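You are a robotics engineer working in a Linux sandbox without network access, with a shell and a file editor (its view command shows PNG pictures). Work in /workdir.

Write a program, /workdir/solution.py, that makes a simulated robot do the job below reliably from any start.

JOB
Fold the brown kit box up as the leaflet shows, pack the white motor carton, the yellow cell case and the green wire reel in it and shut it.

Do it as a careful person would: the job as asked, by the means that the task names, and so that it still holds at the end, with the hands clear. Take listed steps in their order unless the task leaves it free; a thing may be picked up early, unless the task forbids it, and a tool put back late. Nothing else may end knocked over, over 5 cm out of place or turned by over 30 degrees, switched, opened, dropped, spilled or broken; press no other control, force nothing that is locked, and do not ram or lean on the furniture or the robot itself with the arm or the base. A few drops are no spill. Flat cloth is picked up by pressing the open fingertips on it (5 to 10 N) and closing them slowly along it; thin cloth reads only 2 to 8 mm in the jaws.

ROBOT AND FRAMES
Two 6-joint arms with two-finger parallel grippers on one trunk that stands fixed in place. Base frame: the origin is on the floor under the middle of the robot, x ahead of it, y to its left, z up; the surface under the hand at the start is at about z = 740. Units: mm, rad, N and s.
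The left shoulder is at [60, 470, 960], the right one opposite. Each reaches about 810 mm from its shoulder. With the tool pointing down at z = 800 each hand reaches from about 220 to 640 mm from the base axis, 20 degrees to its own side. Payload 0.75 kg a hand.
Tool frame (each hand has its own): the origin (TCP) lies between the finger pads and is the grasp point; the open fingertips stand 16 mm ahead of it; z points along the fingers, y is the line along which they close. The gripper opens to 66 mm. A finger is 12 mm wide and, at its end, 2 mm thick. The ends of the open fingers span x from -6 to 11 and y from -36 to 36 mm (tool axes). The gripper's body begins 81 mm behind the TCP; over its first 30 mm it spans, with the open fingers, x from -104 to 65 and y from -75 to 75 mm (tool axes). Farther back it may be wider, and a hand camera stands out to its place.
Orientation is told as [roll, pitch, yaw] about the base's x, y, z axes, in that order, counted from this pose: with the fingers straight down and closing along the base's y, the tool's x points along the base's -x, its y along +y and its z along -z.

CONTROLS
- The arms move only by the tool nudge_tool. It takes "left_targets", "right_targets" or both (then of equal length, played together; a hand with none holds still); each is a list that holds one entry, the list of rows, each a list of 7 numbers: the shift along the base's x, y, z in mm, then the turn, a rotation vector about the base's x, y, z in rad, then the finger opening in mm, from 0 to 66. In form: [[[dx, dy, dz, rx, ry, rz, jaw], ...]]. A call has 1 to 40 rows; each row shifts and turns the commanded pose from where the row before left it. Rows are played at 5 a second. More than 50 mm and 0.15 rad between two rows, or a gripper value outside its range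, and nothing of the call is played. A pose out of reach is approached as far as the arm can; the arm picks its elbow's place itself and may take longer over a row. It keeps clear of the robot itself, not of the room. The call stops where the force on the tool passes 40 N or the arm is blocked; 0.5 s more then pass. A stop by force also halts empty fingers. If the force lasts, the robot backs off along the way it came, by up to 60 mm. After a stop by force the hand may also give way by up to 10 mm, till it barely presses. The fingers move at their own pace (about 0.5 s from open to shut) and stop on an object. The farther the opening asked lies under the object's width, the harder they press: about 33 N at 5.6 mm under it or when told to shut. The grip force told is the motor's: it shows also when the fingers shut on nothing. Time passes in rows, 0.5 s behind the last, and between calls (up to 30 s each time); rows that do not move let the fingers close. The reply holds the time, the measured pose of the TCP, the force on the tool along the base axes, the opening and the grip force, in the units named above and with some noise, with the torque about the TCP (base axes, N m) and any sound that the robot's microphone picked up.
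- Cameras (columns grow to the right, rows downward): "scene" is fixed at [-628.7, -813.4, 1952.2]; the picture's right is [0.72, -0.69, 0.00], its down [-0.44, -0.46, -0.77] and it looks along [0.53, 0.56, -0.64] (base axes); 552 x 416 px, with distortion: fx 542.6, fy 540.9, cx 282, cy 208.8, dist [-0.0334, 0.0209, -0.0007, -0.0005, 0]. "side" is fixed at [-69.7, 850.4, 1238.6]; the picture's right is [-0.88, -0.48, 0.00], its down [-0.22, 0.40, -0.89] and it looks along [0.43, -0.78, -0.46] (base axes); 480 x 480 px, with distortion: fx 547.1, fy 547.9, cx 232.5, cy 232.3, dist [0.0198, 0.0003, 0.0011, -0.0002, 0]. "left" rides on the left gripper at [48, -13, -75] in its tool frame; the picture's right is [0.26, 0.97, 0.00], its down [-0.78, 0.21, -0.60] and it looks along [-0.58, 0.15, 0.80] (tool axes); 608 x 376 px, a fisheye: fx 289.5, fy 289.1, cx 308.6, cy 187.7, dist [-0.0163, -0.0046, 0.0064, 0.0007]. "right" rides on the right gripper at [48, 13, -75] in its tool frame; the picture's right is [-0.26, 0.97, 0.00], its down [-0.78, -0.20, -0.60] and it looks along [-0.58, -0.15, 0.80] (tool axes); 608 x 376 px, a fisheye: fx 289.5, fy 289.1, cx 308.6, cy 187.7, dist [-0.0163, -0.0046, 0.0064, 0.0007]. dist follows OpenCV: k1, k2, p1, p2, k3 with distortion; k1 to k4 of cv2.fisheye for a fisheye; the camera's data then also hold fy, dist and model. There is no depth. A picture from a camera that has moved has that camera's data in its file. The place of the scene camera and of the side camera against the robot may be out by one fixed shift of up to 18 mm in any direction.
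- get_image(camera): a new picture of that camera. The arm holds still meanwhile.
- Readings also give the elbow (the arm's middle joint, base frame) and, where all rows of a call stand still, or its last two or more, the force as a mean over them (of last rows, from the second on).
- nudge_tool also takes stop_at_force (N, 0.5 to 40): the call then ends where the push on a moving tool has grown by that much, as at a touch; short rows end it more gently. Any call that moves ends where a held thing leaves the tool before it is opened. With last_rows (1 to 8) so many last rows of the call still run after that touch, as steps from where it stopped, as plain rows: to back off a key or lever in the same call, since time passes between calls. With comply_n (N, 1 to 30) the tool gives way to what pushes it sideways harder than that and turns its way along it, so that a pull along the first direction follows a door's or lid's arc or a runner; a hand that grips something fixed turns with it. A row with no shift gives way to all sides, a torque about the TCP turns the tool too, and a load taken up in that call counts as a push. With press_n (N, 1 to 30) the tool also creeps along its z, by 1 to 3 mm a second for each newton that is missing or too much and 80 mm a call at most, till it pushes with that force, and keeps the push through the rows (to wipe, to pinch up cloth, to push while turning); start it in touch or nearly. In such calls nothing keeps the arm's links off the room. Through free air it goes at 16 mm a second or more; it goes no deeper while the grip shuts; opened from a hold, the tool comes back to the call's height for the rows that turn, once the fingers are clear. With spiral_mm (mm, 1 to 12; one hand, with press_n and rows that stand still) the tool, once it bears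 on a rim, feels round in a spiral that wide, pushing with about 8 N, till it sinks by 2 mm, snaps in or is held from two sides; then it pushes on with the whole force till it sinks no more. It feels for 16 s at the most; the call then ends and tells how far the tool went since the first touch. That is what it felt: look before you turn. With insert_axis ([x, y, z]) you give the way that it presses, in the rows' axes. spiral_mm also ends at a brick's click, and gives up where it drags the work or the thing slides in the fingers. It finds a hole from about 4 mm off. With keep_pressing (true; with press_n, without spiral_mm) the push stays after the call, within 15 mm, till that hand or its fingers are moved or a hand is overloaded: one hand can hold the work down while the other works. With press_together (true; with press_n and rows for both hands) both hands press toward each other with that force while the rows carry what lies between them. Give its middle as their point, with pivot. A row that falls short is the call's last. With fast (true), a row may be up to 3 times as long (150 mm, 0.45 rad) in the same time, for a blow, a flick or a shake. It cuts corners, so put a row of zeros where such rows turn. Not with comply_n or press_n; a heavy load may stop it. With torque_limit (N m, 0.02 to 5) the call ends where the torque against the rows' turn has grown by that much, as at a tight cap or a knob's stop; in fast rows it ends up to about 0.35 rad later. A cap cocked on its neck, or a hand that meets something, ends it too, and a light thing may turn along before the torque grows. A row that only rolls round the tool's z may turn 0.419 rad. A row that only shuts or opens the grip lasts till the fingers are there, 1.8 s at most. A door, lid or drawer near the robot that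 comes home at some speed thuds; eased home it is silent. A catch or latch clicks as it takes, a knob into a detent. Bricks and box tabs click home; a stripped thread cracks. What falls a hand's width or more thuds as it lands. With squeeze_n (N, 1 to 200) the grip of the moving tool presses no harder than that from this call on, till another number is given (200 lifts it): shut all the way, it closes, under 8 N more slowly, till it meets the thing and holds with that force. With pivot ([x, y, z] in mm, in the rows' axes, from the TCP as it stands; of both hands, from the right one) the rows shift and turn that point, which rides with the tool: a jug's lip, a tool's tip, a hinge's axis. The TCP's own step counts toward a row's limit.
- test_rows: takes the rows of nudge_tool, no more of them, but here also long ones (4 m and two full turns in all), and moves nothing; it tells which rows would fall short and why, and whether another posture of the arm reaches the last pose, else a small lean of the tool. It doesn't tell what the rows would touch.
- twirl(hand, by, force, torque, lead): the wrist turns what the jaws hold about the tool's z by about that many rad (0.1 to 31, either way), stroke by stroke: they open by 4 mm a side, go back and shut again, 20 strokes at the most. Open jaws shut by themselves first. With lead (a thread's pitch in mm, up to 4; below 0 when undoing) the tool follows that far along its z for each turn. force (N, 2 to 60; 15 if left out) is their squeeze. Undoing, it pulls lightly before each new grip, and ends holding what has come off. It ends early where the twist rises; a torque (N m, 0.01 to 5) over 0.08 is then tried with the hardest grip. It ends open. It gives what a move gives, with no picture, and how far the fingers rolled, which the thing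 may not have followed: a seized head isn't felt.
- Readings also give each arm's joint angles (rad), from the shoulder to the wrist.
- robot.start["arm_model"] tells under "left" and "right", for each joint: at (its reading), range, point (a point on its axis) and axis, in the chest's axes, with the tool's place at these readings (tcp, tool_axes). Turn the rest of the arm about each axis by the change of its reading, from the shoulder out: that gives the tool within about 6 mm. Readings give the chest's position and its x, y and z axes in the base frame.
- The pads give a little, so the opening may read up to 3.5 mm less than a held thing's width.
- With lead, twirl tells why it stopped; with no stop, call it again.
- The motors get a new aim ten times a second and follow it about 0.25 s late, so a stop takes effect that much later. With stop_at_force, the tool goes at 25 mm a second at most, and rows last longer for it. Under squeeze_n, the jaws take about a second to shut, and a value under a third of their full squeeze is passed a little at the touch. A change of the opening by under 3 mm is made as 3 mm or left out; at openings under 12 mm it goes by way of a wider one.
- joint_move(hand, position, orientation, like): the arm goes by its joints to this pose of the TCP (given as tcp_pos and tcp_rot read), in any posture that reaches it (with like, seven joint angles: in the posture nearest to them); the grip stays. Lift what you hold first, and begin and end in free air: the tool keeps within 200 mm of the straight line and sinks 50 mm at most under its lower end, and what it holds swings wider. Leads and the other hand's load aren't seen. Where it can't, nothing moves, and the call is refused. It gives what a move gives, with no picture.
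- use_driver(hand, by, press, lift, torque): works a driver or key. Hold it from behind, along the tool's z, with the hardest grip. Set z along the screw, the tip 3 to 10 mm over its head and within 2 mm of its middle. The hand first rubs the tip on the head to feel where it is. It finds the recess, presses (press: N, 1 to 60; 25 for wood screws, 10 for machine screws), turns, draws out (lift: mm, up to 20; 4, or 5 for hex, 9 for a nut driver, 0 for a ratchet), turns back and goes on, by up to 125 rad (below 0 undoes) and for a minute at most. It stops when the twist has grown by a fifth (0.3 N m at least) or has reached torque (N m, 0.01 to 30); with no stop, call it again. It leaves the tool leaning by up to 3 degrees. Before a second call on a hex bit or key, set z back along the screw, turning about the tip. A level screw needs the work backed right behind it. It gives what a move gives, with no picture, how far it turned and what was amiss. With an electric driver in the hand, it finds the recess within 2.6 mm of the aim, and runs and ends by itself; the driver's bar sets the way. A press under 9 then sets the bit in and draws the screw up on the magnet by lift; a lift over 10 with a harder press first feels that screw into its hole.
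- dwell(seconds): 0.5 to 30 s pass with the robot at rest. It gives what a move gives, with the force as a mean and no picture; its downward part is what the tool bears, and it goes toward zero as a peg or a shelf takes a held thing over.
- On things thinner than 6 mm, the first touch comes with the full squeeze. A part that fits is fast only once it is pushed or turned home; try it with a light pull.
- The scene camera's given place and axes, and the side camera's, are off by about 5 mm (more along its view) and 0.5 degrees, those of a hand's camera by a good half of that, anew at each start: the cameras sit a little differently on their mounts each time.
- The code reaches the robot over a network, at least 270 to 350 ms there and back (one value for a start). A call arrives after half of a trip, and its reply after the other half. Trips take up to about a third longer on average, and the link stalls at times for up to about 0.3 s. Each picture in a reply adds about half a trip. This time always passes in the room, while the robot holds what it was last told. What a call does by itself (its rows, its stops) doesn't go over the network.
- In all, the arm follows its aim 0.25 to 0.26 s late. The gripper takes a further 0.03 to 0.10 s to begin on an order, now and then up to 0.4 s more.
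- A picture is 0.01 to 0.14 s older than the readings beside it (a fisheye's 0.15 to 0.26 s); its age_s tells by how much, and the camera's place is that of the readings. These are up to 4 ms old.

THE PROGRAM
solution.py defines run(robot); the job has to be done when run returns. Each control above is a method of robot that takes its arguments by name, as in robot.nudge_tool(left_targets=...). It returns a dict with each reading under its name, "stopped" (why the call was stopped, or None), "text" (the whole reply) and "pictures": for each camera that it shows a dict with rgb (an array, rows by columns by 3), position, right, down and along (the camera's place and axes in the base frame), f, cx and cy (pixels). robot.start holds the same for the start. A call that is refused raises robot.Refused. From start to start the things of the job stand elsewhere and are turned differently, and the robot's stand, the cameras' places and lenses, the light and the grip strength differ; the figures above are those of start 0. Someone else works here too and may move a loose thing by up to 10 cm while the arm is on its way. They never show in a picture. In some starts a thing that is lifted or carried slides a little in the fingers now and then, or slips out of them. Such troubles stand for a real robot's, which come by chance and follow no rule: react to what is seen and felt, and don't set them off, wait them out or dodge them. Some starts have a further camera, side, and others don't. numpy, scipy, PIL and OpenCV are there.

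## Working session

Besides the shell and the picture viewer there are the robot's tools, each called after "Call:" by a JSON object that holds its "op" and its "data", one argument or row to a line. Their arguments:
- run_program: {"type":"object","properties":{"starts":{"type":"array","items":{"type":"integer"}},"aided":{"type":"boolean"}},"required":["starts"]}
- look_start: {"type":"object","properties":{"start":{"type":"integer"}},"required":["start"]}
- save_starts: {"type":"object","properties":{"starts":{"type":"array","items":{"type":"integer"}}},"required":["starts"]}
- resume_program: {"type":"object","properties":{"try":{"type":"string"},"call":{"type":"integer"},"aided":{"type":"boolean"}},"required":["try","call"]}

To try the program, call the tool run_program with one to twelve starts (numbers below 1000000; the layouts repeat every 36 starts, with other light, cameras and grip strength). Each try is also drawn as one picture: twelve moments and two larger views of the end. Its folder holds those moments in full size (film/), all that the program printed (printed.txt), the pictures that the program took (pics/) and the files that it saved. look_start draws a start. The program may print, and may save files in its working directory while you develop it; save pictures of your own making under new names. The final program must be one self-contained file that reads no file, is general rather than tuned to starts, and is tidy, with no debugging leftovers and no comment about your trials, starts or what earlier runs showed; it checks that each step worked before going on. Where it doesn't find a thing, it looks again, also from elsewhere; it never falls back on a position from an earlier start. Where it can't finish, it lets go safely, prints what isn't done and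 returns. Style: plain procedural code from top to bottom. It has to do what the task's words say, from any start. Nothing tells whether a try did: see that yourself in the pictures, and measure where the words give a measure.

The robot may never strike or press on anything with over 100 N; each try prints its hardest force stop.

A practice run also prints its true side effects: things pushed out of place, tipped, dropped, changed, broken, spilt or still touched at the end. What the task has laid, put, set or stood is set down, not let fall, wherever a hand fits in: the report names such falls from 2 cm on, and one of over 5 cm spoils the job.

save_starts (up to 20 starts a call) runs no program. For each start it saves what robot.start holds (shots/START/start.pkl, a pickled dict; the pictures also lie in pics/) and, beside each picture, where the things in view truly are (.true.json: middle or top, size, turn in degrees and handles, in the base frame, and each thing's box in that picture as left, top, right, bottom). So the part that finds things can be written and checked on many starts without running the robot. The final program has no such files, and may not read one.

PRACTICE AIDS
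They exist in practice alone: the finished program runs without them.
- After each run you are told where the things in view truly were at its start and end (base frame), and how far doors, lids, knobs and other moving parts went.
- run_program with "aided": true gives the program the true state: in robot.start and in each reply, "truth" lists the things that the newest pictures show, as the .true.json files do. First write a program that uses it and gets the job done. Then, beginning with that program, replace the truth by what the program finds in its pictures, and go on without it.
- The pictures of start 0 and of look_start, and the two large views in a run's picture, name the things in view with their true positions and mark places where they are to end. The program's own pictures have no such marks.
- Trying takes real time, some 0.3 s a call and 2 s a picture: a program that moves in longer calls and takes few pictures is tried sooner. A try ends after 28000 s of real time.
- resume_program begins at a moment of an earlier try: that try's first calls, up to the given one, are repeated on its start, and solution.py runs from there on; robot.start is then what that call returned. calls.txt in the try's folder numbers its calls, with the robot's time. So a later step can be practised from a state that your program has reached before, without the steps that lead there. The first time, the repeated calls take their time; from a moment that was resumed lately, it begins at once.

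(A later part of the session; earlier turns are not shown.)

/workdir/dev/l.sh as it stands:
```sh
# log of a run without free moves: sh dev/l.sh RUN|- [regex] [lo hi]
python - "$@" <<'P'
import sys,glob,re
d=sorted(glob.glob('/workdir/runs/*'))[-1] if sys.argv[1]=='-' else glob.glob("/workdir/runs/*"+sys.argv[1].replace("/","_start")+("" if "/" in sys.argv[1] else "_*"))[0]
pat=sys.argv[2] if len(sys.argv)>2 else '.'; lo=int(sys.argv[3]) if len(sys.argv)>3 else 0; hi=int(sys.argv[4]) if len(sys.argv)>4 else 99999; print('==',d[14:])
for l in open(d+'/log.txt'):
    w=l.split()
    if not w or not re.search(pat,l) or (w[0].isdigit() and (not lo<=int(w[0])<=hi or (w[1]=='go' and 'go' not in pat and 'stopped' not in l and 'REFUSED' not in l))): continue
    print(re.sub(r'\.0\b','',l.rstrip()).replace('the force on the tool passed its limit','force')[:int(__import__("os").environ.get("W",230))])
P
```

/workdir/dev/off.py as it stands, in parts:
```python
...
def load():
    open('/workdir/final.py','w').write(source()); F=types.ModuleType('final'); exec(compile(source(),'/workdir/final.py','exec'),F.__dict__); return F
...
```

```bash
cd /workdir; cp good_158.py solution.py; for s in 148 140; do W=200 sh dev/l.sh 160/$s "press_tabs|pinch_wall|press_shut|LOOK \('front',\)|HEARD" 0 2000 | sed 's/ r\[[^]]*\]//g; s/side+=.*//' | head -40; done
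```

```text
== 160_start148
326 pinch_wall:1040 l [-44.2 -85.9 19.8] d[0.8 2.2 -0.2] F[1 1 -6] g13.9
334 press_tabs:1050 l [-46.9 -89.7 18.8] d[-1.9 -1.6 -0.2] F[-1 1 7] g8.6 | r [65.7 -88.9 53.1] d[0.9 0.1 -0.9] F[1 0 17] g0
336 press_tabs:1056 l [-46.9 -90.8 16.7] d[-1.9 -2.7 -0.3] F[-1 1 12] g8.9 | r [66.3 -89.6 51.7] d[1.5 -0.6 -1.3] F[4 7 26] g0
338 press_tabs:1056 l [-46.8 -90.6 16.7] d[-1.8 -2.5 -0.3] F[-1 0 11] g8.9 | r [65.6 -88.9 51.4] d[0.8 0.1 -1.6] F[-0 -0 32] g0
340 press_tabs:1056 l [-46.8 -90.6 16.7] d[-1.8 -2.5 -0.3] F[-0 -0 12] g8.9 | r [65.6 -89.5 51.7] d[0.8 -0.5 -1.4] F[-2 -2 36] g0
342 press_tabs:1056 l [-46.6 -90.8 16.2] d[-1.6 -2.7 -0.8] F[-0 1 12] g8.9 | r [66 -89.7 52] d[1.2 -0.7 -1] F[7 15 36] g0
344 press_tabs:1059 l [-46.9 -90.2 16.7] d[-1.9 -2.1 -0.3] F[1 0 -4] g15.5 | r [65.6 -89.5 51.7] d[0.8 -0.5 -1.4] F[0 -1 22] g0
346 press_tabs:1065 l [-48.4 -90 20.7] d[-3.4 -1.9 1.7] F[-1 1 -0] g19 | r [64.1 -91.9 83.1] d[-0.7 -2.9 4] F[-2 -5 -4] g0
350 press_tabs:1050 l [-48.2 -89.4 18.1] d[-3.2 -1.3 -0.9] F[3 -5 9] g8.5 | r [66.6 -93.2 51.5] d[1.8 -0.7 -2.6] F[-0 0 14] g0
352 press_tabs:1056 l [-48.8 -88.8 17.3] d[-3.8 -0.7 0.3] F[0 -3 15] g8.6 | r [67 -93 50] d[2.2 -0.5 -3] F[-0 1 26] g0
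354 press_tabs:1056 l [-48.5 -89.1 16.2] d[-3.5 -1 -0.8] F[1 -2 16] g8.6 | r [66.6 -93.8 50.3] d[1.8 -1.3 -2.7] F[-2 -3 32] g0
356 press_tabs:1056 l [-48.2 -88.8 16.2] d[-3.2 -0.7 -0.8] F[1 -1 16] g8.6 | r [66.9 -93.2 49.9] d[2.1 -0.7 -3.2] F[4 11 30] g0
358 press_tabs:1056 l [-48.2 -88.8 16.2] d[-3.2 -0.7 -0.8] F[0 -3 15] g8.6 | r [66.8 -93.3 50.5] d[2 -0.8 -2.6] F[1 4 33] g0
360 press_tabs:1059 l [-44.4 -86.5 16.2] d[0.6 1.6 -0.8] F[-5 4 -5] g15.1 | r [67.4 -93.5 49.9] d[2.6 -1 -3.1] F[-5 -4 20] g0
362 press_tabs:1065 l [-43.2 -86.9 19.9] d[1.8 1.2 0.9] F[-2 2 -0] g15.4 | r [65.9 -93.4 77.1] d[1.1 -0.9 -2] F[-0 0 -6] g0
366 press_tabs:1050 l [-43.1 -94.5 7.9] d[1.9 -6.4 -11.1] F[3 -6 0] g8.5 | r [70.8 -98.3 50.8] d[6 -2.5 -3.3] F[1 1 17] g0
368 press_tabs:1056 l [-43.7 -94.9 7.9] d[1.3 -6.8 -9.1] F[-2 -2 11] g8.6 | r [69.8 -99 50.7] d[5 -3.2 -2.4] F[-3 -12 29] g0
370 press_tabs:1056 l [-43.8 -94.3 7.8] d[1.2 -6.2 -9.2] F[-3 -2 10] g8.5 | r [70 -97.9 50] d[5.2 -2.1 -3.1] F[5 9 30] g0
372 press_tabs:1056 l [-43.8 -94.3 7.8] d[1.2 -6.2 -9.2] F[-2 -2 9] g8.6 | r [69.8 -98.2 50.7] d[5 -2.4 -2.4] F[-1 -5 36] g0
374 press_tabs:1056 l [-44.1 -94 7.9] d[0.9 -5.9 -9.1] F[-2 -1 9] g8.6 | r [70 -97.9 50] d[5.2 -2.1 -3.1] F[-2 -7 39] g0
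376 press_tabs:1059 l [-43.2 -87.7 15.3] d[1.8 0.4 -1.7] F[-1 2 -7] g14.2 | r [70 -98.1 50.8] d[5.2 -2.3 -2.3] F[-2 -7 21] g0
378 press_tabs:1065 l [-42.3 -86.6 19.6] d[2.7 1.5 0.6] F[-0 -0 -3] g15.1 | r [67.4 -94.6 74.7] d[2.6 1.2 -4.4] F[1 1 -6] g0
382 press_tabs:1050 l [-44.7 -92.4 11.9] d[0.3 -4.3 -7.1] F[-2 1 0] g9.4 | r [70.4 -87.3 52.4] d[5.6 -1.5 -1.7] F[5 3 15] g0
384 press_tabs:1056 l [-45 -92.2 9.5] d[-0 -4.1 -7.5] F[-4 0 6] g9.4 | r [69.3 -87.1 51.3] d[4.5 -1.3 -1.7] F[4 7 26] g0
386 press_tabs:1056 l [-45.3 -92.5 9.5] d[-0.3 -4.4 -7.5] F[-3 0 6] g9.4 | r [69 -86.9 50] d[4.2 -1.1 -3.1] F[-0 -5 32] g0
388 press_tabs:1056 l [-45 -92.8 8.4] d[0 -4.7 -8.6] F[-4 1 5] g9.4 | r [68.8 -87.2 51.3] d[4 -1.4 -1.7] F[5 6 36] g0
390 press_tabs:1056 l [-45 -92.8 8.4] d[0 -4.7 -8.6] F[-4 1 6] g9.4 | r [69 -86.9 50] d[4.2 -1.1 -3.1] F[3 1 36] g0
392 press_tabs:1059 l [-43.6 -89 12.9] d[1.4 -0.9 -4.1] F[2 -2 -6] g14 | r [69.1 -87.4 51.6] d[4.3 -1.6 -1.5] F[-0 -4 21] g0
394 press_tabs:1065 l [-45.1 -87.5 17.2] d[-0.1 0.6 -1.8] F[-6 6 -4] g14 | r [59.8 -85.4 82] d[-5 0.4 2.9] F[-1 -1 -5] g0
406 LOOK ('front',) [451.9 55.8 187] err [-2.5 -2.9 -0.6] front=49/52 top=63/40 inner=54/79 
430 pinch_wall:1040 l [-42.2 -86.5 17.2] d[2.8 1.6 -2.8] F[-10 12 -4] g8.2
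438 press_tabs:1050 l [-45.1 -91.6 17.2] d[-0.1 -3.5 -1.8] F[-3 4 7] g8.6 | r [66.6 -88.8 52.7] d[1.7 1.4 -1.4] F[2 4 17] g0
440 press_tabs:1056 l [-45.9 -91.9 16.5] d[-0.9 -3.8 -0.5] F[7 -5 13] g8.8 | r [65.7 -89.3 52.5] d[0.9 0.9 -0.6] F[0 0 28] g0
442 press_tabs:1056 l [-45.4 -90.9 15.9] d[-0.4 -2.8 -1.1] F[6 -4 13] g8.8 | r [65.4 -89 52.2] d[0.6 1.3 -0.9] F[5 11 32] g0
444 press_tabs:1056 l [-44.8 -91.4 14.9] d[0.2 -3.3 -2.1] F[5 -3 13] g8.8 | r [65.6 -88.2 51.3] d[0.8 2 -1.8] F[6 13 35] g0
446 press_tabs:1056 l [-45.1 -90.7 15.4] d[-0.1 -2.6 -1.6] F[1 1 2] g8.8 | r [63.8 -89.2 54.1] d[-1 1 1] F[-0 -1 1] g0 stopped in row 3 (right hand): force at 40 N (the 
448 press_tabs:1065 l [-45.1 -89.1 16.1] d[-0.1 -1 -2.9] F[6 -5 2] g13.9 | r [67.5 -89.4 78.8] d[2.7 0.8 -0.3] F[-2 -4 -4] g0
452 press_tabs:1050 l [-44.4 -88.3 15.6] d[0.6 -0.2 -3.4] F[-5 5 4] g8.4 | r [65.6 -94.2 51.3] d[0.7 -0.5 -2.9] F[4 10 16] g0
454 press_tabs:1056 l [-44.5 -88.5 15.6] d[0.5 -0.4 -1.4] F[4 -3 12] g8.5 | r [65.3 -95 49.7] d[0.5 -1.3 -3.4] F[-6 -12 29] g0
== 160_start140
322 pinch_wall:1040 l [-43.1 -85.5 22.9] d[1.9 2.6 2.9] F[-0 5 -2] g9.8
330 press_tabs:1050 l [-45.9 -89 21.4] d[-0.9 -0.9 2.4] F[3 -1 12] g8.6 | r [66.5 -86.3 54] d[1.7 1.4 -0.1] F[2 7 17] g0
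332 press_tabs:1056 l [-44.3 -89.9 12.9] d[0.7 -1.8 -4.1] F[0 1 9] g9 | r [66.1 -81.6 43.7] d[1.3 6.1 -9.4] F[3 7 24] g0
334 press_tabs:1059 l [-46.2 -88.2 16.6] d[-1.2 -0.1 -0.4] F[-3 4 -5] g14 | r [66.1 -82.2 44.4] d[1.3 5.5 -8.7] F[1 4 23] g0
336 press_tabs:1065 l [-47.1 -89.6 18.7] d[-2.1 -1.5 -0.3] F[-2 4 -4] g14 | r [64.8 -86.8 81.4] d[-0 0.9 2.4] F[-1 -1 -4] g0
340 press_tabs:1050 l [-45.1 -90.6 15.5] d[-0.1 -2.5 -3.5] F[-2 -1 3] g9 | r [66.3 -90.1 54.3] d[1.5 1.1 0.2] F[6 12 17] g0
342 press_tabs:1056 l [-45.5 -90.3 15.5] d[-0.5 -2.2 -1.5] F[-4 2 14] g8.4 | r [66.4 -91 54.9] d[1.6 0.2 1.9] F[5 7 26] g0
344 press_tabs:1056 l [-45.6 -89.7 15.3] d[-0.6 -1.6 -1.7] F[-4 2 12] g8.4 | r [66.8 -90.5 53.9] d[2 0.7 0.8] F[2 6 30] g0
346 press_tabs:1056 l [-45.4 -90.3 14.7] d[-0.4 -2.2 -2.3] F[-4 2 13] g8.4 | r [66.5 -91.1 53.8] d[1.7 0.1 0.7] F[1 2 38] g0
348 press_tabs:1056 l [-44.8 -89.6 14.7] d[0.2 -1.5 -2.3] F[0 1 1] g8.4 | r [64.2 -91.8 57] d[-0.6 -0.6 4] F[0 1 0] g0 stopped in row 3 (right hand): force at 40 N (the 
350 press_tabs:1065 l [-46.3 -88.8 19.5] d[-1.3 -0.7 0.5] F[-3 2 -4] g13.2 | r [65.9 -90.1 75] d[1.1 1.1 -4.1] F[-1 -1 -4] g0
354 press_tabs:1050 l [-43.6 -90.1 15] d[1.4 -2 -4] F[8 -9 5] g8.6 | r [67.1 -94.6 55.1] d[2.3 -0.1 1] F[1 1 19] g0
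356 press_tabs:1056 l [-43.4 -89.8 13.4] d[1.6 -1.7 -3.6] F[4 -4 13] g8.8 | r [66.8 -94.5 54.2] d[2 -0 1.1] F[5 15 28] g0
358 press_tabs:1056 l [-44 -89.5 13.9] d[1 -1.4 -3.1] F[4 -4 13] g8.8 | r [66.9 -94.1 53.1] d[2.1 0.4 -0] F[6 15 31] g0
360 press_tabs:1056 l [-44.3 -89.8 13.9] d[0.7 -1.7 -3.1] F[4 -4 11] g8.8 | r [66.4 -94.1 53.1] d[1.6 0.4 -0] F[5 12 37] g0
362 press_tabs:1056 l [-44 -89.5 13.9] d[1 -1.4 -3.1] F[-2 1 4] g8.8 | r [66.5 -94.7 53.8] d[1.7 -0.2 0.7] F[-2 -6 6] g0 stopped in row 3 (right hand): force at 40 N
364 press_tabs:1065 l [-45.2 -87.6 18.2] d[-0.2 0.5 -0.8] F[-8 8 -0] g15.2 | r [66.3 -93.9 77.6] d[1.5 0.6 -1.5] F[0 -1 -4] g0
368 press_tabs:1050 l [-44.2 -88.1 16.3] d[0.8 0 -2.7] F[2 -2 6] g8.6 | r [64.9 -83.3 53.1] d[0.1 1.2 -1] F[6 12 19] g0
370 press_tabs:1056 l [-44.2 -88.1 15.3] d[0.8 0 -1.7] F[4 -3 13] g8.6 | r [64.8 -83.8 52.5] d[0 0.7 -0.5] F[3 6 29] g0
372 press_tabs:1056 l [-44.2 -88.1 15.3] d[0.8 0 -1.7] F[3 -1 12] g8.6 | r [64.9 -83.6 53.3] d[0.1 0.9 0.2] F[7 14 30] g0
374 press_tabs:1056 l [-44.1 -88.1 15.5] d[0.9 -0 -1.5] F[4 -4 12] g8.8 | r [65 -84.7 52.6] d[0.2 -0.2 -0.5] F[0 -2 37] g0
376 press_tabs:1056 l [-44.6 -88.6 15.5] d[0.4 -0.5 -1.5] F[-1 0 5] g8.8 | r [63.8 -84.3 54.1] d[-1 0.2 1.1] F[2 3 4] g0 stopped in row 3 (right hand): force at 40 N (th
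378 press_tabs:1065 l [-44.2 -88.1 19.7] d[0.8 -0 0.7] F[-4 3 -4] g15.2 | r [65.6 -84.9 78.9] d[0.8 -0.4 -0.2] F[-2 -3 -4] g0
390 LOOK ('front',) [436.8 45.3 182.3] err [-1.1 -0.9 -0.1] front=50/52 top=58/41 inner=61/78 
414 pinch_wall:1040 l [-43.6 -86.7 17.9] d[1.4 1.4 -2.1] F[-11 12 -3] g8
422 press_tabs:1050 l [-44.8 -90.2 16.8] d[0.2 -2.1 -2.2] F[1 1 7] g8.6 | r [66.3 -87.1 54.7] d[1.5 2.4 0.6] F[3 6 18] g0
424 press_tabs:1056 l [-44.4 -90.5 11.5] d[0.6 -2.4 -5.5] F[2 1 8] g9 | r [66.6 -87.4 52.8] d[1.8 2.1 -0.2] F[3 9 30] g0
426 press_tabs:1056 l [-44 -90.8 10.5] d[1 -2.7 -6.5] F[-2 1 8] g9 | r [66.5 -86.7 52.9] d[1.7 2.8 -0.2] F[2 5 31] g0
428 press_tabs:1056 l [-43.6 -90.3 10.5] d[1.4 -2.2 -6.5] F[-1 1 8] g9 | r [66.6 -87.5 53.2] d[1.8 1.9 0.1] F[-1 -1 37] g0
430 press_tabs:1056 l [-43.1 -89.8 10.5] d[1.9 -1.7 -6.5] F[-1 1 2] g9 | r [64 -88.3 56.4] d[-0.8 1.1 3.4] F[-1 -0 -1] g0 stopped in row 3 (right hand): force at 40 
432 press_tabs:1065 l [-46.3 -88.4 21.7] d[-1.3 -0.3 2.7] F[-0 -1 -4] g13.2 | r [68 -88.2 76] d[3.2 1.2 -3.1] F[-1 -1 -4] g0
436 press_tabs:1050 l [-45.3 -89.2 14.2] d[-0.3 -1.1 -4.8] F[3 -4 4] g8.8 | r [65.8 -93.3 54.6] d[1 -0.3 0.5] F[2 5 19] g0
438 press_tabs:1056 l [-44.5 -89.4 9.9] d[0.5 -1.3 -7.1] F[1 -0 9] g9.2 | r [66.1 -93.3 54.1] d[1.3 -0.3 1] F[3 5 27] g0
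440 press_tabs:1056 l [-45 -88.9 9.4] d[-0 -0.8 -7.6] F[1 -1 8] g9 | r [66.4 -93.6 53.9] d[1.6 -0.6 0.8] F[8 16 31] g0
442 press_tabs:1056 l [-44.7 -89.2 8.3] d[0.3 -1.1 -8.7] F[1 -1 9] g9 | r [66.3 -94 53.5] d[1.5 -1 0.4] F[6 12 36] g0
444 press_tabs:1056 l [-44.2 -88.6 8.3] d[0.8 -0.5 -8.7] F[-1 1 3] g9 | r [65.1 -94.1 55] d[0.3 -1.1 2] F[2 3 5] g0 stopped in row 3 (right hand): force at 40 N (the r
446 press_tabs:1065 l [-44.7 -88.7 18.7] d[0.3 -0.6 -0.3] F[-9 8 -4] g15.4 | r [66.7 -93.8 76.7] d[1.9 -0.8 -2.3] F[0 -1 -5] g0
450 press_tabs:1050 l [-43.4 -89.6 16] d[1.6 -1.5 -3] F[1 -2 7] g8.6 | r [66.9 -96.5 52.1] d[2.1 -0.3 -2] F[3 7 16] g0
452 press_tabs:1056 l [-43.6 -90.2 15] d[1.4 -2.1 -2] F[2 -3 14] g8.6 | r [67.1 -96.6 52] d[2.3 -0.4 -1.1] F[-2 -3 26] g0
```

```bash
cd /workdir; cmp solution.py good_158.py && echo "solution == good_158"; cmp final.py good_158.py && echo "final == good_158"; for s in 148 140; do W=170 sh dev/l.sh 160/$s "pinch_wall|LOOK \('front',\)|click|HEARD|press_shut" 0 2000 | sed 's/ r\[[^]]*\]//g; s/side+=.*//'; done; grep -n "click" runs/160_start140/log.txt | cut -c1-260
```

```text
solution == good_158
final == good_158
== 160_start148
326 pinch_wall:1040 l [-44.2 -85.9 19.8] d[0.8 2.2 -0.2] F[1 1 -6] g13.9
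406 LOOK ('front',) [451.9 55.8 187] err [-2.5 -2.9 -0.6] front=49/52 top=63/40 inner=54/79 
430 pinch_wall:1040 l [-42.2 -86.5 17.2] d[2.8 1.6 -2.8] F[-10 12 -4] g8.2
506 LOOK ('front',) [467.1 50.8 195.9] err [-2.1 -2.5 -0.7] front=47/52 top=-28/39 inner=34/79 
566 pinch_wall:1040 l [-43.9 -84.6 18] d[1.1 3.5 -2] F[-13 15 -4] g8.2
646 LOOK ('front',) [445.4 50.4 187.2] err [-2.6 -3.1 -0.6] front=50/52 top=45/35 inner=68/79 
682 pinch_wall:1040 l [-44.4 -87.3 17.2] d[0.6 0.8 -2.8] F[-10 11 -4] g8.2
760 LOOK ('front',) [471.7 48 195.2] err [-2.4 -3.1 -0.6] front=51/52 top=41/32 inner=69/79 
820 pinch_wall:1040 l [-42.8 -85.8 22.8] d[2.2 2.3 2.8] F[-7 8 -5] g8.2
898 LOOK ('front',) [450.3 37 187.8] err [-2.2 -3.3 -0.7] front=49/52 top=65/40 inner=53/79 
934 pinch_wall:1040 l [-43.8 -87.3 19.6] d[1.2 0.8 -0.4] F[-10 10 0] g8.2
1006 LOOK ('front',) [433.1 47.5 182] err [-2.6 -3.2 -0.6] front=49/52 top=63/41 inner=55/79 
== 160_start140
322 pinch_wall:1040 l [-43.1 -85.5 22.9] d[1.9 2.6 2.9] F[-0 5 -2] g9.8
390 LOOK ('front',) [436.8 45.3 182.3] err [-1.1 -0.9 -0.1] front=50/52 top=58/41 inner=61/78 
414 pinch_wall:1040 l [-43.6 -86.7 17.9] d[1.4 1.4 -2.1] F[-11 12 -3] g8
490 LOOK ('front',) [435.1 22.2 195.9] err [-0.5 -0.7 -0.2] front=48/52 top=63/40 inner=56/78 
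548 pinch_wall:1040 l [-43.9 -86.2 17.9] d[1.1 1.9 -2.1] F[-9 11 -4] g8
626 LOOK ('front',) [429.3 30.2 194.6] err [-0.9 -1.2 -0.2] front=51/52 top=46/39 inner=71/78 
710 pinch_wall:1040 l [-43.6 -86.9 16.6] d[1.4 1.2 -3.4] F[-10 11 -3] g8
788 LOOK ('front',) [435.8 40.4 192.3] err [-0.7 -1.3 -0.2] front=49/52 top=61/39 inner=56/78 
846 pinch_wall:1040 l [-43.2 -87.7 17.9] d[1.8 0.4 -2.1] F[-8 7 -2] g8.2
924 LOOK ('front',) [438.6 41.4 180.9] err [-0.9 -1.3 -0.1] front=91/89 top=94/93 inner=84/86 
1210 press_shut:1459 l [41.7 -60.9 45.7] d[1.7 1.1 -7.3] F[-2 -4 6] g0
1212 press_shut:1462 l [38.9 -62 84.6] d[-1.1 -0 4.6] F[2 2 -4] g0
1216 press_shut:1459 l [43.1 -87.7 50.1] d[3.1 -1.7 -2.9] F[-8 -10 27] g0
1218 press_shut:1462 l [39.3 -86.5 85.7] d[-0.7 -0.5 5.7] F[1 2 -4] g0
```

```bash
cd /workdir; cat > dev/tabs.py <<'E'
import sys,glob,pickle,re; sys.path.insert(0,'/workdir/dev')
import numpy as np
def nums(s): return [float(v) for v in s.split()]
for pat in sys.argv[1:]:
  for d in sorted(glob.glob('/workdir/runs/'+pat)):
    try: rec=pickle.load(open(d+'/rec.pkl','rb')); L=open(d+'/log.txt').read().split('\n')
    except Exception: continue
    heard={x['n']:x['r'].get('heard') for x in rec if x['kind']=='move'}
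    out=[]; cur=None; first=None
    for l in L:
        w=l.split()
        if len(w)>2 and w[1].startswith('press_tabs') and '| r' in l:
            m=re.findall(r'([lr]) \[([^]]*)\] d\[([^]]*)\] r\[[^]]*\] F\[([^]]*)\] g([\d.]+)',l); (_,lp,ld,lf,lg),(_,rp,rd,rf,rg)=m
            first=first or w[1]
            if w[1]==first: cur=[]; out.append(cur)
            cur.append((nums(lp),nums(rp),nums(rf),float(lg),nums(lf),'STOP' if 'stopped' in l else '',w[1]))
        elif len(w)>2 and w[1]=='LOOK' and "('front',)" in l:
            out.append(' '.join(re.findall(r'(?:front|top|inner)=\S+',l))+' '+re.search(r'err \[[^]]*\]',l).group(0))
    print('==',d.split('/')[-1])
    for c in out:
        if isinstance(c,str): print('   LOOK',c); continue
        a=c[0]; print(f"  ly {a[0][1]:.1f} ry-ly {a[1][1]-a[0][1]:+.1f} g {a[3]:.1f} z/F:",' '.join(f"{x[1][2]:.1f}/{x[2][2]:.0f}{x[5]}" for x in c[:-1]),'| lz',' '.join(f"{x[0][2]:.0f}" for x in c[:-1]))
E
python dev/tabs.py '140_*' '142_*' '152_*' '154_*' '160_start140'; grep -h -i "heard\|click" runs/140_start14/log.txt runs/154_start118/log.txt | cut -c1-250 | head -5
```

```text
== 140_start14
  ly -88.4 ry-ly +1.7 g 8.7 z/F: 54.9/16 53.8/26 52.9/30 51.2/33 51.9/20 | lz 22 17 16 14 18
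   LOOK front=91/89 top=90/93 inner=89/86 err [-8.6 -2.3 -0.2]
== 140_start17
  ly -87.2 ry-ly +1.3 g 8.6 z/F: 53.5/16 51.9/23 52.6/30 51.0/32 50.3/19 | lz 23 18 18 15 18
   LOOK front=91/89 top=88/90 inner=93/90 err [-5.9 1.5 0.2]
== 140_start2
  ly -87.8 ry-ly +2.9 g 8.6 z/F: 54.6/17 51.9/26 52.2/29 50.3/34 50.6/20 | lz 22 21 20 16 22
   LOOK front=91/89 top=90/93 inner=90/86 err [-0.7 -5.8 -0.8]
== 140_start20
  ly -87.6 ry-ly +2.1 g 8.7 z/F: 54.2/18 53.0/28 54.0/32 51.6/33 51.9/37 76.1/-2 | lz 23 17 16 14 14 37
  ly -89.4 ry-ly +3.2 g 8.7 z/F: 52.4/17 51.7/26 50.6/31 51.0/36 50.9/4STOP | lz 21 20 20 20 20
  ly -88.6 ry-ly -2.1 g 8.7 z/F: 51.1/17 51.1/26 51.8/32 51.8/36 51.7/4STOP | lz 17 16 16 15 15
  ly -88.8 ry-ly +8.6 g 9.1 z/F: 47.3/17 45.3/26 45.4/27 | lz 19 14 19
   LOOK front=90/89 top=93/92 inner=84/87 err [4.5 2.2 -0.2]
== 140_start28
  ly -88.9 ry-ly +2.2 g 8.5 z/F: 53.0/17 52.1/26 51.3/28 49.6/32 50.2/20 | lz 20 19 19 15 19
   LOOK front=92/89 top=89/93 inner=91/86 err [0.1 -7.3 -0.9]
== 140_start33
  ly -87.4 ry-ly +1.6 g 9.0 z/F: 54.0/17 53.1/27 53.7/31 51.3/33 50.2/20 | lz 21 16 16 13 16
   LOOK front=90/89 top=94/92 inner=83/87 err [-1.0 3.7 -0.1]
== 140_start35
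  ly -88.6 ry-ly +1.4 g 8.5 z/F: 52.1/16 51.1/26 51.8/27 49.9/30 49.1/20 | lz 22 18 18 15 22
   LOOK front=90/89 top=86/90 inner=93/89 err [-7.8 -3.1 -0.4]
== 140_start5
  ly -87.7 ry-ly +0.8 g 8.6 z/F: 54.3/19 54.0/28 52.9/33 51.9/35 54.4/1STOP | lz 21 17 16 15 14
  ly -89.3 ry-ly -0.4 g 8.7 z/F: 52.5/21 51.5/29 51.5/31 51.4/36 51.5/38 52.6/22 | lz 19 18 18 18 19 19
  ly -86.0 ry-ly -5.6 g 9.2 z/F: 52.1/17 52.1/25 52.5/31 51.5/37 52.1/38 51.9/20 | lz 22 15 13 13 13 18
  ly -86.8 ry-ly +8.5 g 8.7 z/F: 43.7/15 43.6/25 | lz 22 17
   LOOK front=91/89 top=85/90 inner=95/89 err [0.4 -0.3 0.0]
== 142_start74
  ly -88.3 ry-ly +1.8 g 9.1 z/F: 54.5/16 52.9/26 53.3/32 51.0/32 51.2/20 | lz 21 18 15 14 20
   LOOK front=91/89 top=92/93 inner=98/86 err [-0.9 -6.7 -0.9]
== 142_start76
  ly -88.2 ry-ly +2.0 g 8.7 z/F: 53.0/17 52.1/24 50.9/29 49.2/32 49.4/21 | lz 21 17 16 14 19
   LOOK front=91/89 top=91/93 inner=88/86 err [-2.6 -3.4 -0.6]
== 142_start79
  ly -89.4 ry-ly +1.0 g 9.2 z/F: 54.5/18 53.4/28 52.5/32 51.3/33 52.1/22 | lz 19 14 13 11 18
   LOOK front=91/89 top=86/93 inner=95/86 err [-3.0 -1.4 0.2]
== 142_start80
  ly -87.5 ry-ly +0.1 g 8.7 z/F: 54.4/17 53.7/27 54.0/29 51.2/32 51.2/22 | lz 24 16 15 13 24
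   LOOK front=91/89 top=84/92 inner=96/87 err [-0.9 0.1 0.1]
== 152_start109
== 152_start97
== 154_start118
  ly -89.9 ry-ly +2.6 g 8.9 z/F: 53.2/18 52.6/26 52.8/28 51.3/32 50.2/21 | lz 20 14 14 11 16
   LOOK front=91/89 top=86/90 inner=94/89 err [-5.4 0.4 0.3]
== 160_start140
  ly -89.0 ry-ly +2.7 g 8.6 z/F: 54.0/17 43.7/24 44.4/23 | lz 21 13 17
  ly -90.6 ry-ly +0.5 g 9.0 z/F: 54.3/17 54.9/26 53.9/30 53.8/38 57.0/0STOP | lz 16 16 15 15 15
  ly -90.1 ry-ly -4.5 g 8.6 z/F: 55.1/19 54.2/28 53.1/31 53.1/37 53.8/6STOP | lz 15 13 14 14 14
  ly -88.1 ry-ly +4.8 g 8.6 z/F: 53.1/19 52.5/29 53.3/30 52.6/37 54.1/4STOP | lz 16 15 15 16 16
   LOOK front=50/52 top=58/41 inner=61/78 err [-1.1 -0.9 -0.1]
  ly -90.2 ry-ly +3.1 g 8.6 z/F: 54.7/18 52.8/30 52.9/31 53.2/37 56.4/-1STOP | lz 17 12 10 10 10
  ly -89.2 ry-ly -4.1 g 8.8 z/F: 54.6/19 54.1/27 53.9/31 53.5/36 55.0/5STOP | lz 14 10 9 8 8
  ly -89.6 ry-ly -6.9 g 8.6 z/F: 52.1/16 52.0/26 52.0/31 50.7/34 51.1/35 52.1/20 | lz 16 15 15 14 14 17
  ly -90.9 ry-ly +2.3 g 9.0 z/F: 52.3/17 51.9/23 52.1/32 52.4/36 52.2/38 51.3/20 | lz 10 7 7 7 6 18
   LOOK front=48/52 top=63/40 inner=56/78 err [-0.5 -0.7 -0.2]
  ly -88.7 ry-ly +1.0 g 8.6 z/F: 54.4/18 54.0/27 53.0/34 53.2/35 56.1/0STOP | lz 17 17 16 16 16
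  ly -88.9 ry-ly -2.1 g 8.8 z/F: 54.0/16 52.9/28 53.3/32 53.5/37 52.6/38 82.9/-2 | lz 16 14 13 13 13 38
  ly -88.4 ry-ly -6.7 g 8.4 z/F: 51.6/15 52.0/26 52.0/30 51.5/32 52.3/37 51.9/19 | lz 17 16 16 16 16 20
  ly -89.4 ry-ly +3.0 g 9.6 z/F: 53.3/19 51.8/26 52.6/32 52.6/35 51.7/34 52.8/23 | lz 17 13 12 12 12 20
   LOOK front=51/52 top=46/39 inner=71/78 err [-0.9 -1.2 -0.2]
  ly -89.6 ry-ly +0.5 g 8.6 z/F: 54.7/18 54.0/28 53.1/32 53.3/36 56.2/0STOP | lz 16 15 13 13 13
  ly -87.7 ry-ly -5.6 g 8.4 z/F: 53.8/16 53.0/26 52.3/31 52.7/34 52.6/38 52.5/22 | lz 15 14 14 14 14 16
  ly -93.1 ry-ly -5.1 g 8.8 z/F: 52.6/17 52.7/28 53.3/36 52.0/35 52.9/38 79.8/-2 | lz 9 8 8 7 7 28
  ly -90.1 ry-ly +1.9 g 9.6 z/F: 55.8/15 54.7/22 54.6/30 54.7/32 53.0/34 51.9/17 | lz 21 15 13 12 10 26
   LOOK front=49/52 top=61/39 inner=56/78 err [-0.7 -1.3 -0.2]
  ly -88.7 ry-ly +0.7 g 8.2 z/F: 53.6/17 53.4/26 53.0/27 52.6/33 52.1/33 52.2/20 | lz 17 16 15 15 15 19
  ly -87.3 ry-ly -2.2 g 9.2 z/F: 51.8/17 52.0/25 51.3/32 51.2/34 52.4/2STOP | lz 22 14 14 13 12
  ly -88.4 ry-ly -5.9 g 8.8 z/F: 52.5/17 51.1/26 51.2/32 50.9/37 51.4/36 79.8/-2 | lz 18 18 18 17 17 40
  ly -87.2 ry-ly +4.5 g 9.4 z/F: 51.4/16 49.5/25 49.4/31 49.1/35 49.0/35 50.1/20 | lz 22 16 14 14 14 18
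   LOOK front=91/89 top=94/93 inner=84/86 err [-0.9 -1.3 -0.1]
463 press_tabs:1054 l [-44.3 -88.7 13.7] d[0.7 -0.6 -3.3] r[-0.1 0.1 -0.2] F[-0 0 8] g9.1 | r [65.5 -85.4 51.2] d[0.7 0.6 -1.9] r[-0.3 -1.1 -0.6] F[-3 -4 33] g0.0  ['heard: click, click']
528 press_tabs:1054 l [-45.7 -90.5 10.9] d[-0.7 -2.4 -6.1] r[-0.2 0.1 -0.3] F[-3 3 7] g9.2 | r [66.1 -85.9 51.3] d[1.3 2.7 -1.8] r[0.3 -1.3 -0.9] F[5 14 32] g0.0  ['heard: click, click']
```

```bash
cd /workdir; cmp solution.py good_158.py && echo same; cmp final.py good_158.py && echo same2; wc -l solution.py; grep -n "^def " solution.py
```

```text
same
same2
1582 solution.py
37:def turn(axis, degrees):
43:def rotation(vector):
47:def rotvec(matrix):
51:def unit(v):
55:def heading(degrees):
59:def wrapped(degrees):
63:def lean(toward, tilt, roll=0):
68:def between(keys, steps):
75:def shoulder(hand):
79:def chain(hand, q):
94:def forward(hand, q):
98:def inverse(hand, tcp, axes, like=None):
117:def joint_torques(hand, q, force, at):
123:def weight(hand, q):
132:def comfortable(hand, tip, axes):
138:def eased(hand, tip, axes, pitch=1.09):
150:def call(control, **arguments):
158:def real(hand):
162:def joints(hand):
166:def gap(hand):
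170:def tip_pose(hand, q):
176:def aim(hand):
180:def reset_command(hand):
186:def take_over(mirror):
194:def command_row(hand, tip, axes, jaw, push=(0, 0, 0), at=TIP):
218:def has_eased_off():
223:def follow(paths, **options):
250:def straight(start, end, jaw, twist=0.1):
257:def swing(hand, start, end, jaw):
270:def correct_command(hand, before):
282:def travel(goals, height=845):
298:def lift(hand, rise=60, jaw=None):
305:def watching(hand, spot, toward, tilt, distance, roll=0):
312:def take_picture(hand):
318:def cut_blank():
347:def edge_marks():
362:def panel_map():
375:def placed(box):
386:def world(point):
390:def turned(axes):
394:def local(point, box=BOX):
400:def nominal_mount(hand):
407:def camera_pose(hand, q, calibration):
414:def project(view, points):
422:def sample(image, pixels):
428:def table_points(xs, ys, z=TABLE):
432:def make_view(hand, picture):
443:def filtered(view):
471:def visible_marks(view, box):
498:def mark_pixels(view, frames, keep, spots):
503:def edge_search(view, box, reach):
533:def fit_box(views, box, spread, reaches=(12, 6, 3)):
572:def blank_guesses(views):
601:def blank_in_view(view, box):
613:def likeness(view, name):
625:def item_score(view, like, name, pose, floor):
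643:def find_item(view, name, near=(450, 0), within=620, floor=TABLE):
668:def both_pictures(spots, toward, tilt, distance):
673:def survey():
688:def fingertip_pixels(view, calibration):
695:def fingertips_seen(view):
706:def apparent_pose(view, calibration, place):
714:def solve_calibration(views):
743:def calibrate():
770:def post(hand, toward=90, x=410):
775:def poses_between(start, goal, step=6):
782:def match_score(views, box, name):
801:def likely_folds(views, box, name):
819:def locate(views):
832:def look(*changed):
853:def glance(hand):
879:def pose(tip, axes, jaw, push=(0, 0, 0), at=TIP):
884:def fingertips(hand):
889:def lies_at(goal, within):
895:def drag_blank(goal):
923:def pin(hand, spot, leaning, force, level=3):
931:def start_flap(name):
963:def overbend(angle):
968:def bend_side(name, peak, attempt):
1005:def fold_ear(name, peak):
1029:def astride(inside, z, tilt, apart, inward=0, down=0, jaw=None):
1037:def pinch_wall(z):
1043:def press_tabs(y):
1072:def roll_front():
1110:def on_lid(back, lid, along, outside=0):
1116:def tipped(point, angle):
1121:def on_wall(grip, z=22, jaw=0, angle=0):
1127:def take_wall(grip, squeeze):
1136:def leave_wall(grip):
1140:def raise_lid():
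1162:def at_lid(point, axes, jaw, push=(0, 0, 0)):
1168:def on_wing(name, along, slant, angle, radius, jaw):
1175:def pinch_wing(name, along, slant, angle, radius):
1186:def fold_wing(name, grip, peak):
1200:def fold_lid_flap(attempt):
1243:def slide_tray(goal):
1257:def spot_item(views, name):
1265:def search_item(name):
1274:def grasp_plan(name, hand, place, goal, headings):
1290:def carry(name, goal, headings):
1327:def in_the_way(place):
1336:def free_spot(name, views):
1354:def clear_the_way(views):
1364:def unpacked():
1379:def pack():
1401:def lower_lid():
1432:def tuck_flap():
1451:def press_shut():
1468:def let_go():
1481:def work(what, done, step, changed=(), tries=3):
1496:def bring_to(place, within=10):
1506:def fold(place, what, done, step, changed, tries=4):
1511:def fold_side(name):
1524:def fold_tray():
1535:def fold_lid():
1548:def shut():
1570:def run(robot):
```

```bash
cd /workdir; awk '/^def press_tabs/,/^def [a-oq-z]/' solution.py | head -120; awk '/^def roll_front/,/^def [a-qs-z]/' solution.py | head -150; cat dev/tabs.py
```

```text
def press_tabs(y):
    """The left hand holds the front wall closed and the right presses on its top. Tells whether the tabs went home."""
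    def ridge(z, force=0):
        return world([66, y, z]) + 2 * np.sign(axes[2, 1]) * axes[:, 1], axes, 0, (0, 0, -force)

    axes, home = eased('right', world([66, y, 52]), turned(lean(225, 32, -90)), 1.0)[1], False
    travel({'right': ridge(72)}, 812)
    follow({'right': [ridge(*key) for key in ((66,), (62,), (58,), (56, 4), (55, 8), (54, 12), (53, 16))],
            'left': [astride(8.4, 19, 0, 10, 0, 3, 0)]}, squeeze_n=8)
    top = fingertips('right')[2]
    try:
        for force in (24, 28, 31, 33):
            if 'click' not in LINK['heard'] and fingertips('right')[2] > 46:
                follow({'right': [ridge(52, force - less) for less in (3, 1, 0)],
                        'left': [astride(8.4, 17, 0, 10, 0, 10, 0)]})
        entered = 'click' in LINK['heard'] or 46 < fingertips('right')[2] < top - 2.8
        follow({'left': [astride(8.4, 17, 0, 10, 0, 0, jaw) for jaw in (0, 12, 12, 15, 15)], 'right': [ridge(52, 24)]})
        if entered:     # the tabs go all the way only once the wall is let go
            follow({'right': [ridge(51, force) for force in (23, 26, 28, 28, 28)]})
            home = True
    except Trouble as why:
        print(f'pressing the tabs home: {why}')
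    follow({'right': [ridge(*key) for key in ((53, 12), (55, 4), (60,), (68,), (78,))],
            'left': [astride(8.4, 19, 0, 10, jaw=15)]})
    for hand in SIDE:
        correct_command(hand, joints(hand))
    return home


def roll_front():
def roll_front():
    """Raises the front wall, rolls its inner wall over the ears, pinches both and presses the tabs home."""
    pin('right', *FLAPS['inner'][5:], 20)
    LINK['heard'] = ''
    if BOX['front'] + BOX['inner'] < 22:
        start_flap('inner')
    if BOX['front'] < 30:   # the shut fingers lift the wall from well under its edge and open on the way over it
        rise = [(-120, 12, 31, 0, 0, 0), (-109, 2.5, 31, 0, 0, 0), (-105, 2.5, 31, 0, 1, 0), (-98, 6, 33, 0, 3, 0),
                (-86, 14, 35, 0, 3, 0), (-74, 26, 35, 0, 3, 0), (-59, 42, 35, 0, 3, 0), (-41, 56, 35, 0, 2, 0),
                (-31, 63, 35, 30, 1, 0), (-22, 67, 35, 62, 1, 0), (0, 69, 35, 62, 1, 0), (16, 68, 35, 62, 1, 1),
                (31, 62, 35, 55, 2, 2)]
    else:                   # the outer finger sets the wall upright while the inner one stays clear above it
        rise = [(-14, 92, 45, 66, 0, 0), (-8, 80, 45, 66, 0, 0), (12, 80, 45, 66, 1, 0), (28, 80, 45, 66, 3, 0),
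                (43, 80, 45, 66, 4, 0), (41, 67, 38, 55, 4, 1)]
    roll = [(35, 54, 30, 44, 2, 4), (34, 44, 22, 39.5, 0, 7), (31, 35, 17, 35, 0, 7), (25, 27, 10, 28, 0, 5),
            (20, 22, 4, 22, 0, 3)]
    travel({'left': astride(*rise[0])})
    BOX.update(front=52, top=39, inner=78)
    follow({'left': [astride(*key) for key in between(rise + roll, 3)]}, squeeze_n=200)
    pinch_wall(20)
    lift('right', 75)
    for z in (12, 9):       # a weak grip needs the longer lever near the inner wall's edge
        if gap('left') > 13:
            follow({'left': [astride(20, height, 0, 24, 0, 2) for height in np.linspace(20, z, 4)]})
            pinch_wall(z)
            call('dwell', seconds=4)
    if not 5 < gap('left') < 13:
        raise Trouble('the inner wall did not close')
    follow({'left': [astride(8.4, 19, 0, 10, 0, 3, 0)] * 2}, squeeze_n=8)
    for y in fingertips('left')[1] + np.array([1.3, -2.2, -5.5, 4.5]):
        if press_tabs(y) or 'click' in LINK['heard'] and press_tabs(y):
            BOX.update(front=90, top=92, inner=87)
            break
    follow({'left': [astride(8.4, z, 0, 10, jaw=jaw) for z, jaw in ((20, 30), (20, 50), (40, 50), (65, 50), (85, 50))]},
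           squeeze_n=200)
    lift('right')


def on_lid(back, lid, along, outside=0):
import sys,glob,pickle,re; sys.path.insert(0,'/workdir/dev')
import numpy as np
def nums(s): return [float(v) for v in s.split()]
for pat in sys.argv[1:]:
  for d in sorted(glob.glob('/workdir/runs/'+pat)):
    try: rec=pickle.load(open(d+'/rec.pkl','rb')); L=open(d+'/log.txt').read().split('\n')
    except Exception: continue
    heard={x['n']:x['r'].get('heard') for x in rec if x['kind']=='move'}
    out=[]; cur=None; first=None
    for l in L:
        w=l.split()
        if len(w)>2 and w[1].startswith('press_tabs') and '| r' in l:
            m=re.findall(r'([lr]) \[([^]]*)\] d\[([^]]*)\] r\[[^]]*\] F\[([^]]*)\] g([\d.]+)',l); (_,lp,ld,lf,lg),(_,rp,rd,rf,rg)=m
            first=first or w[1]
            if w[1]==first: cur=[]; out.append(cur)
            cur.append((nums(lp),nums(rp),nums(rf),float(lg),nums(lf),'STOP' if 'stopped' in l else '',w[1]))
        elif len(w)>2 and w[1]=='LOOK' and "('front',)" in l:
            out.append(' '.join(re.findall(r'(?:front|top|inner)=\S+',l))+' '+re.search(r'err \[[^]]*\]',l).group(0))
    print('==',d.split('/')[-1])
    for c in out:
        if isinstance(c,str): print('   LOOK',c); continue
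        a=c[0]; print(f"  ly {a[0][1]:.1f} ry-ly {a[1][1]-a[0][1]:+.1f} g {a[3]:.1f} z/F:",' '.join(f"{x[1][2]:.1f}/{x[2][2]:.0f}{x[5]}" for x in c[:-1]),'| lz',' '.join(f"{x[0][2]:.0f}" for x in c[:-1]))
```

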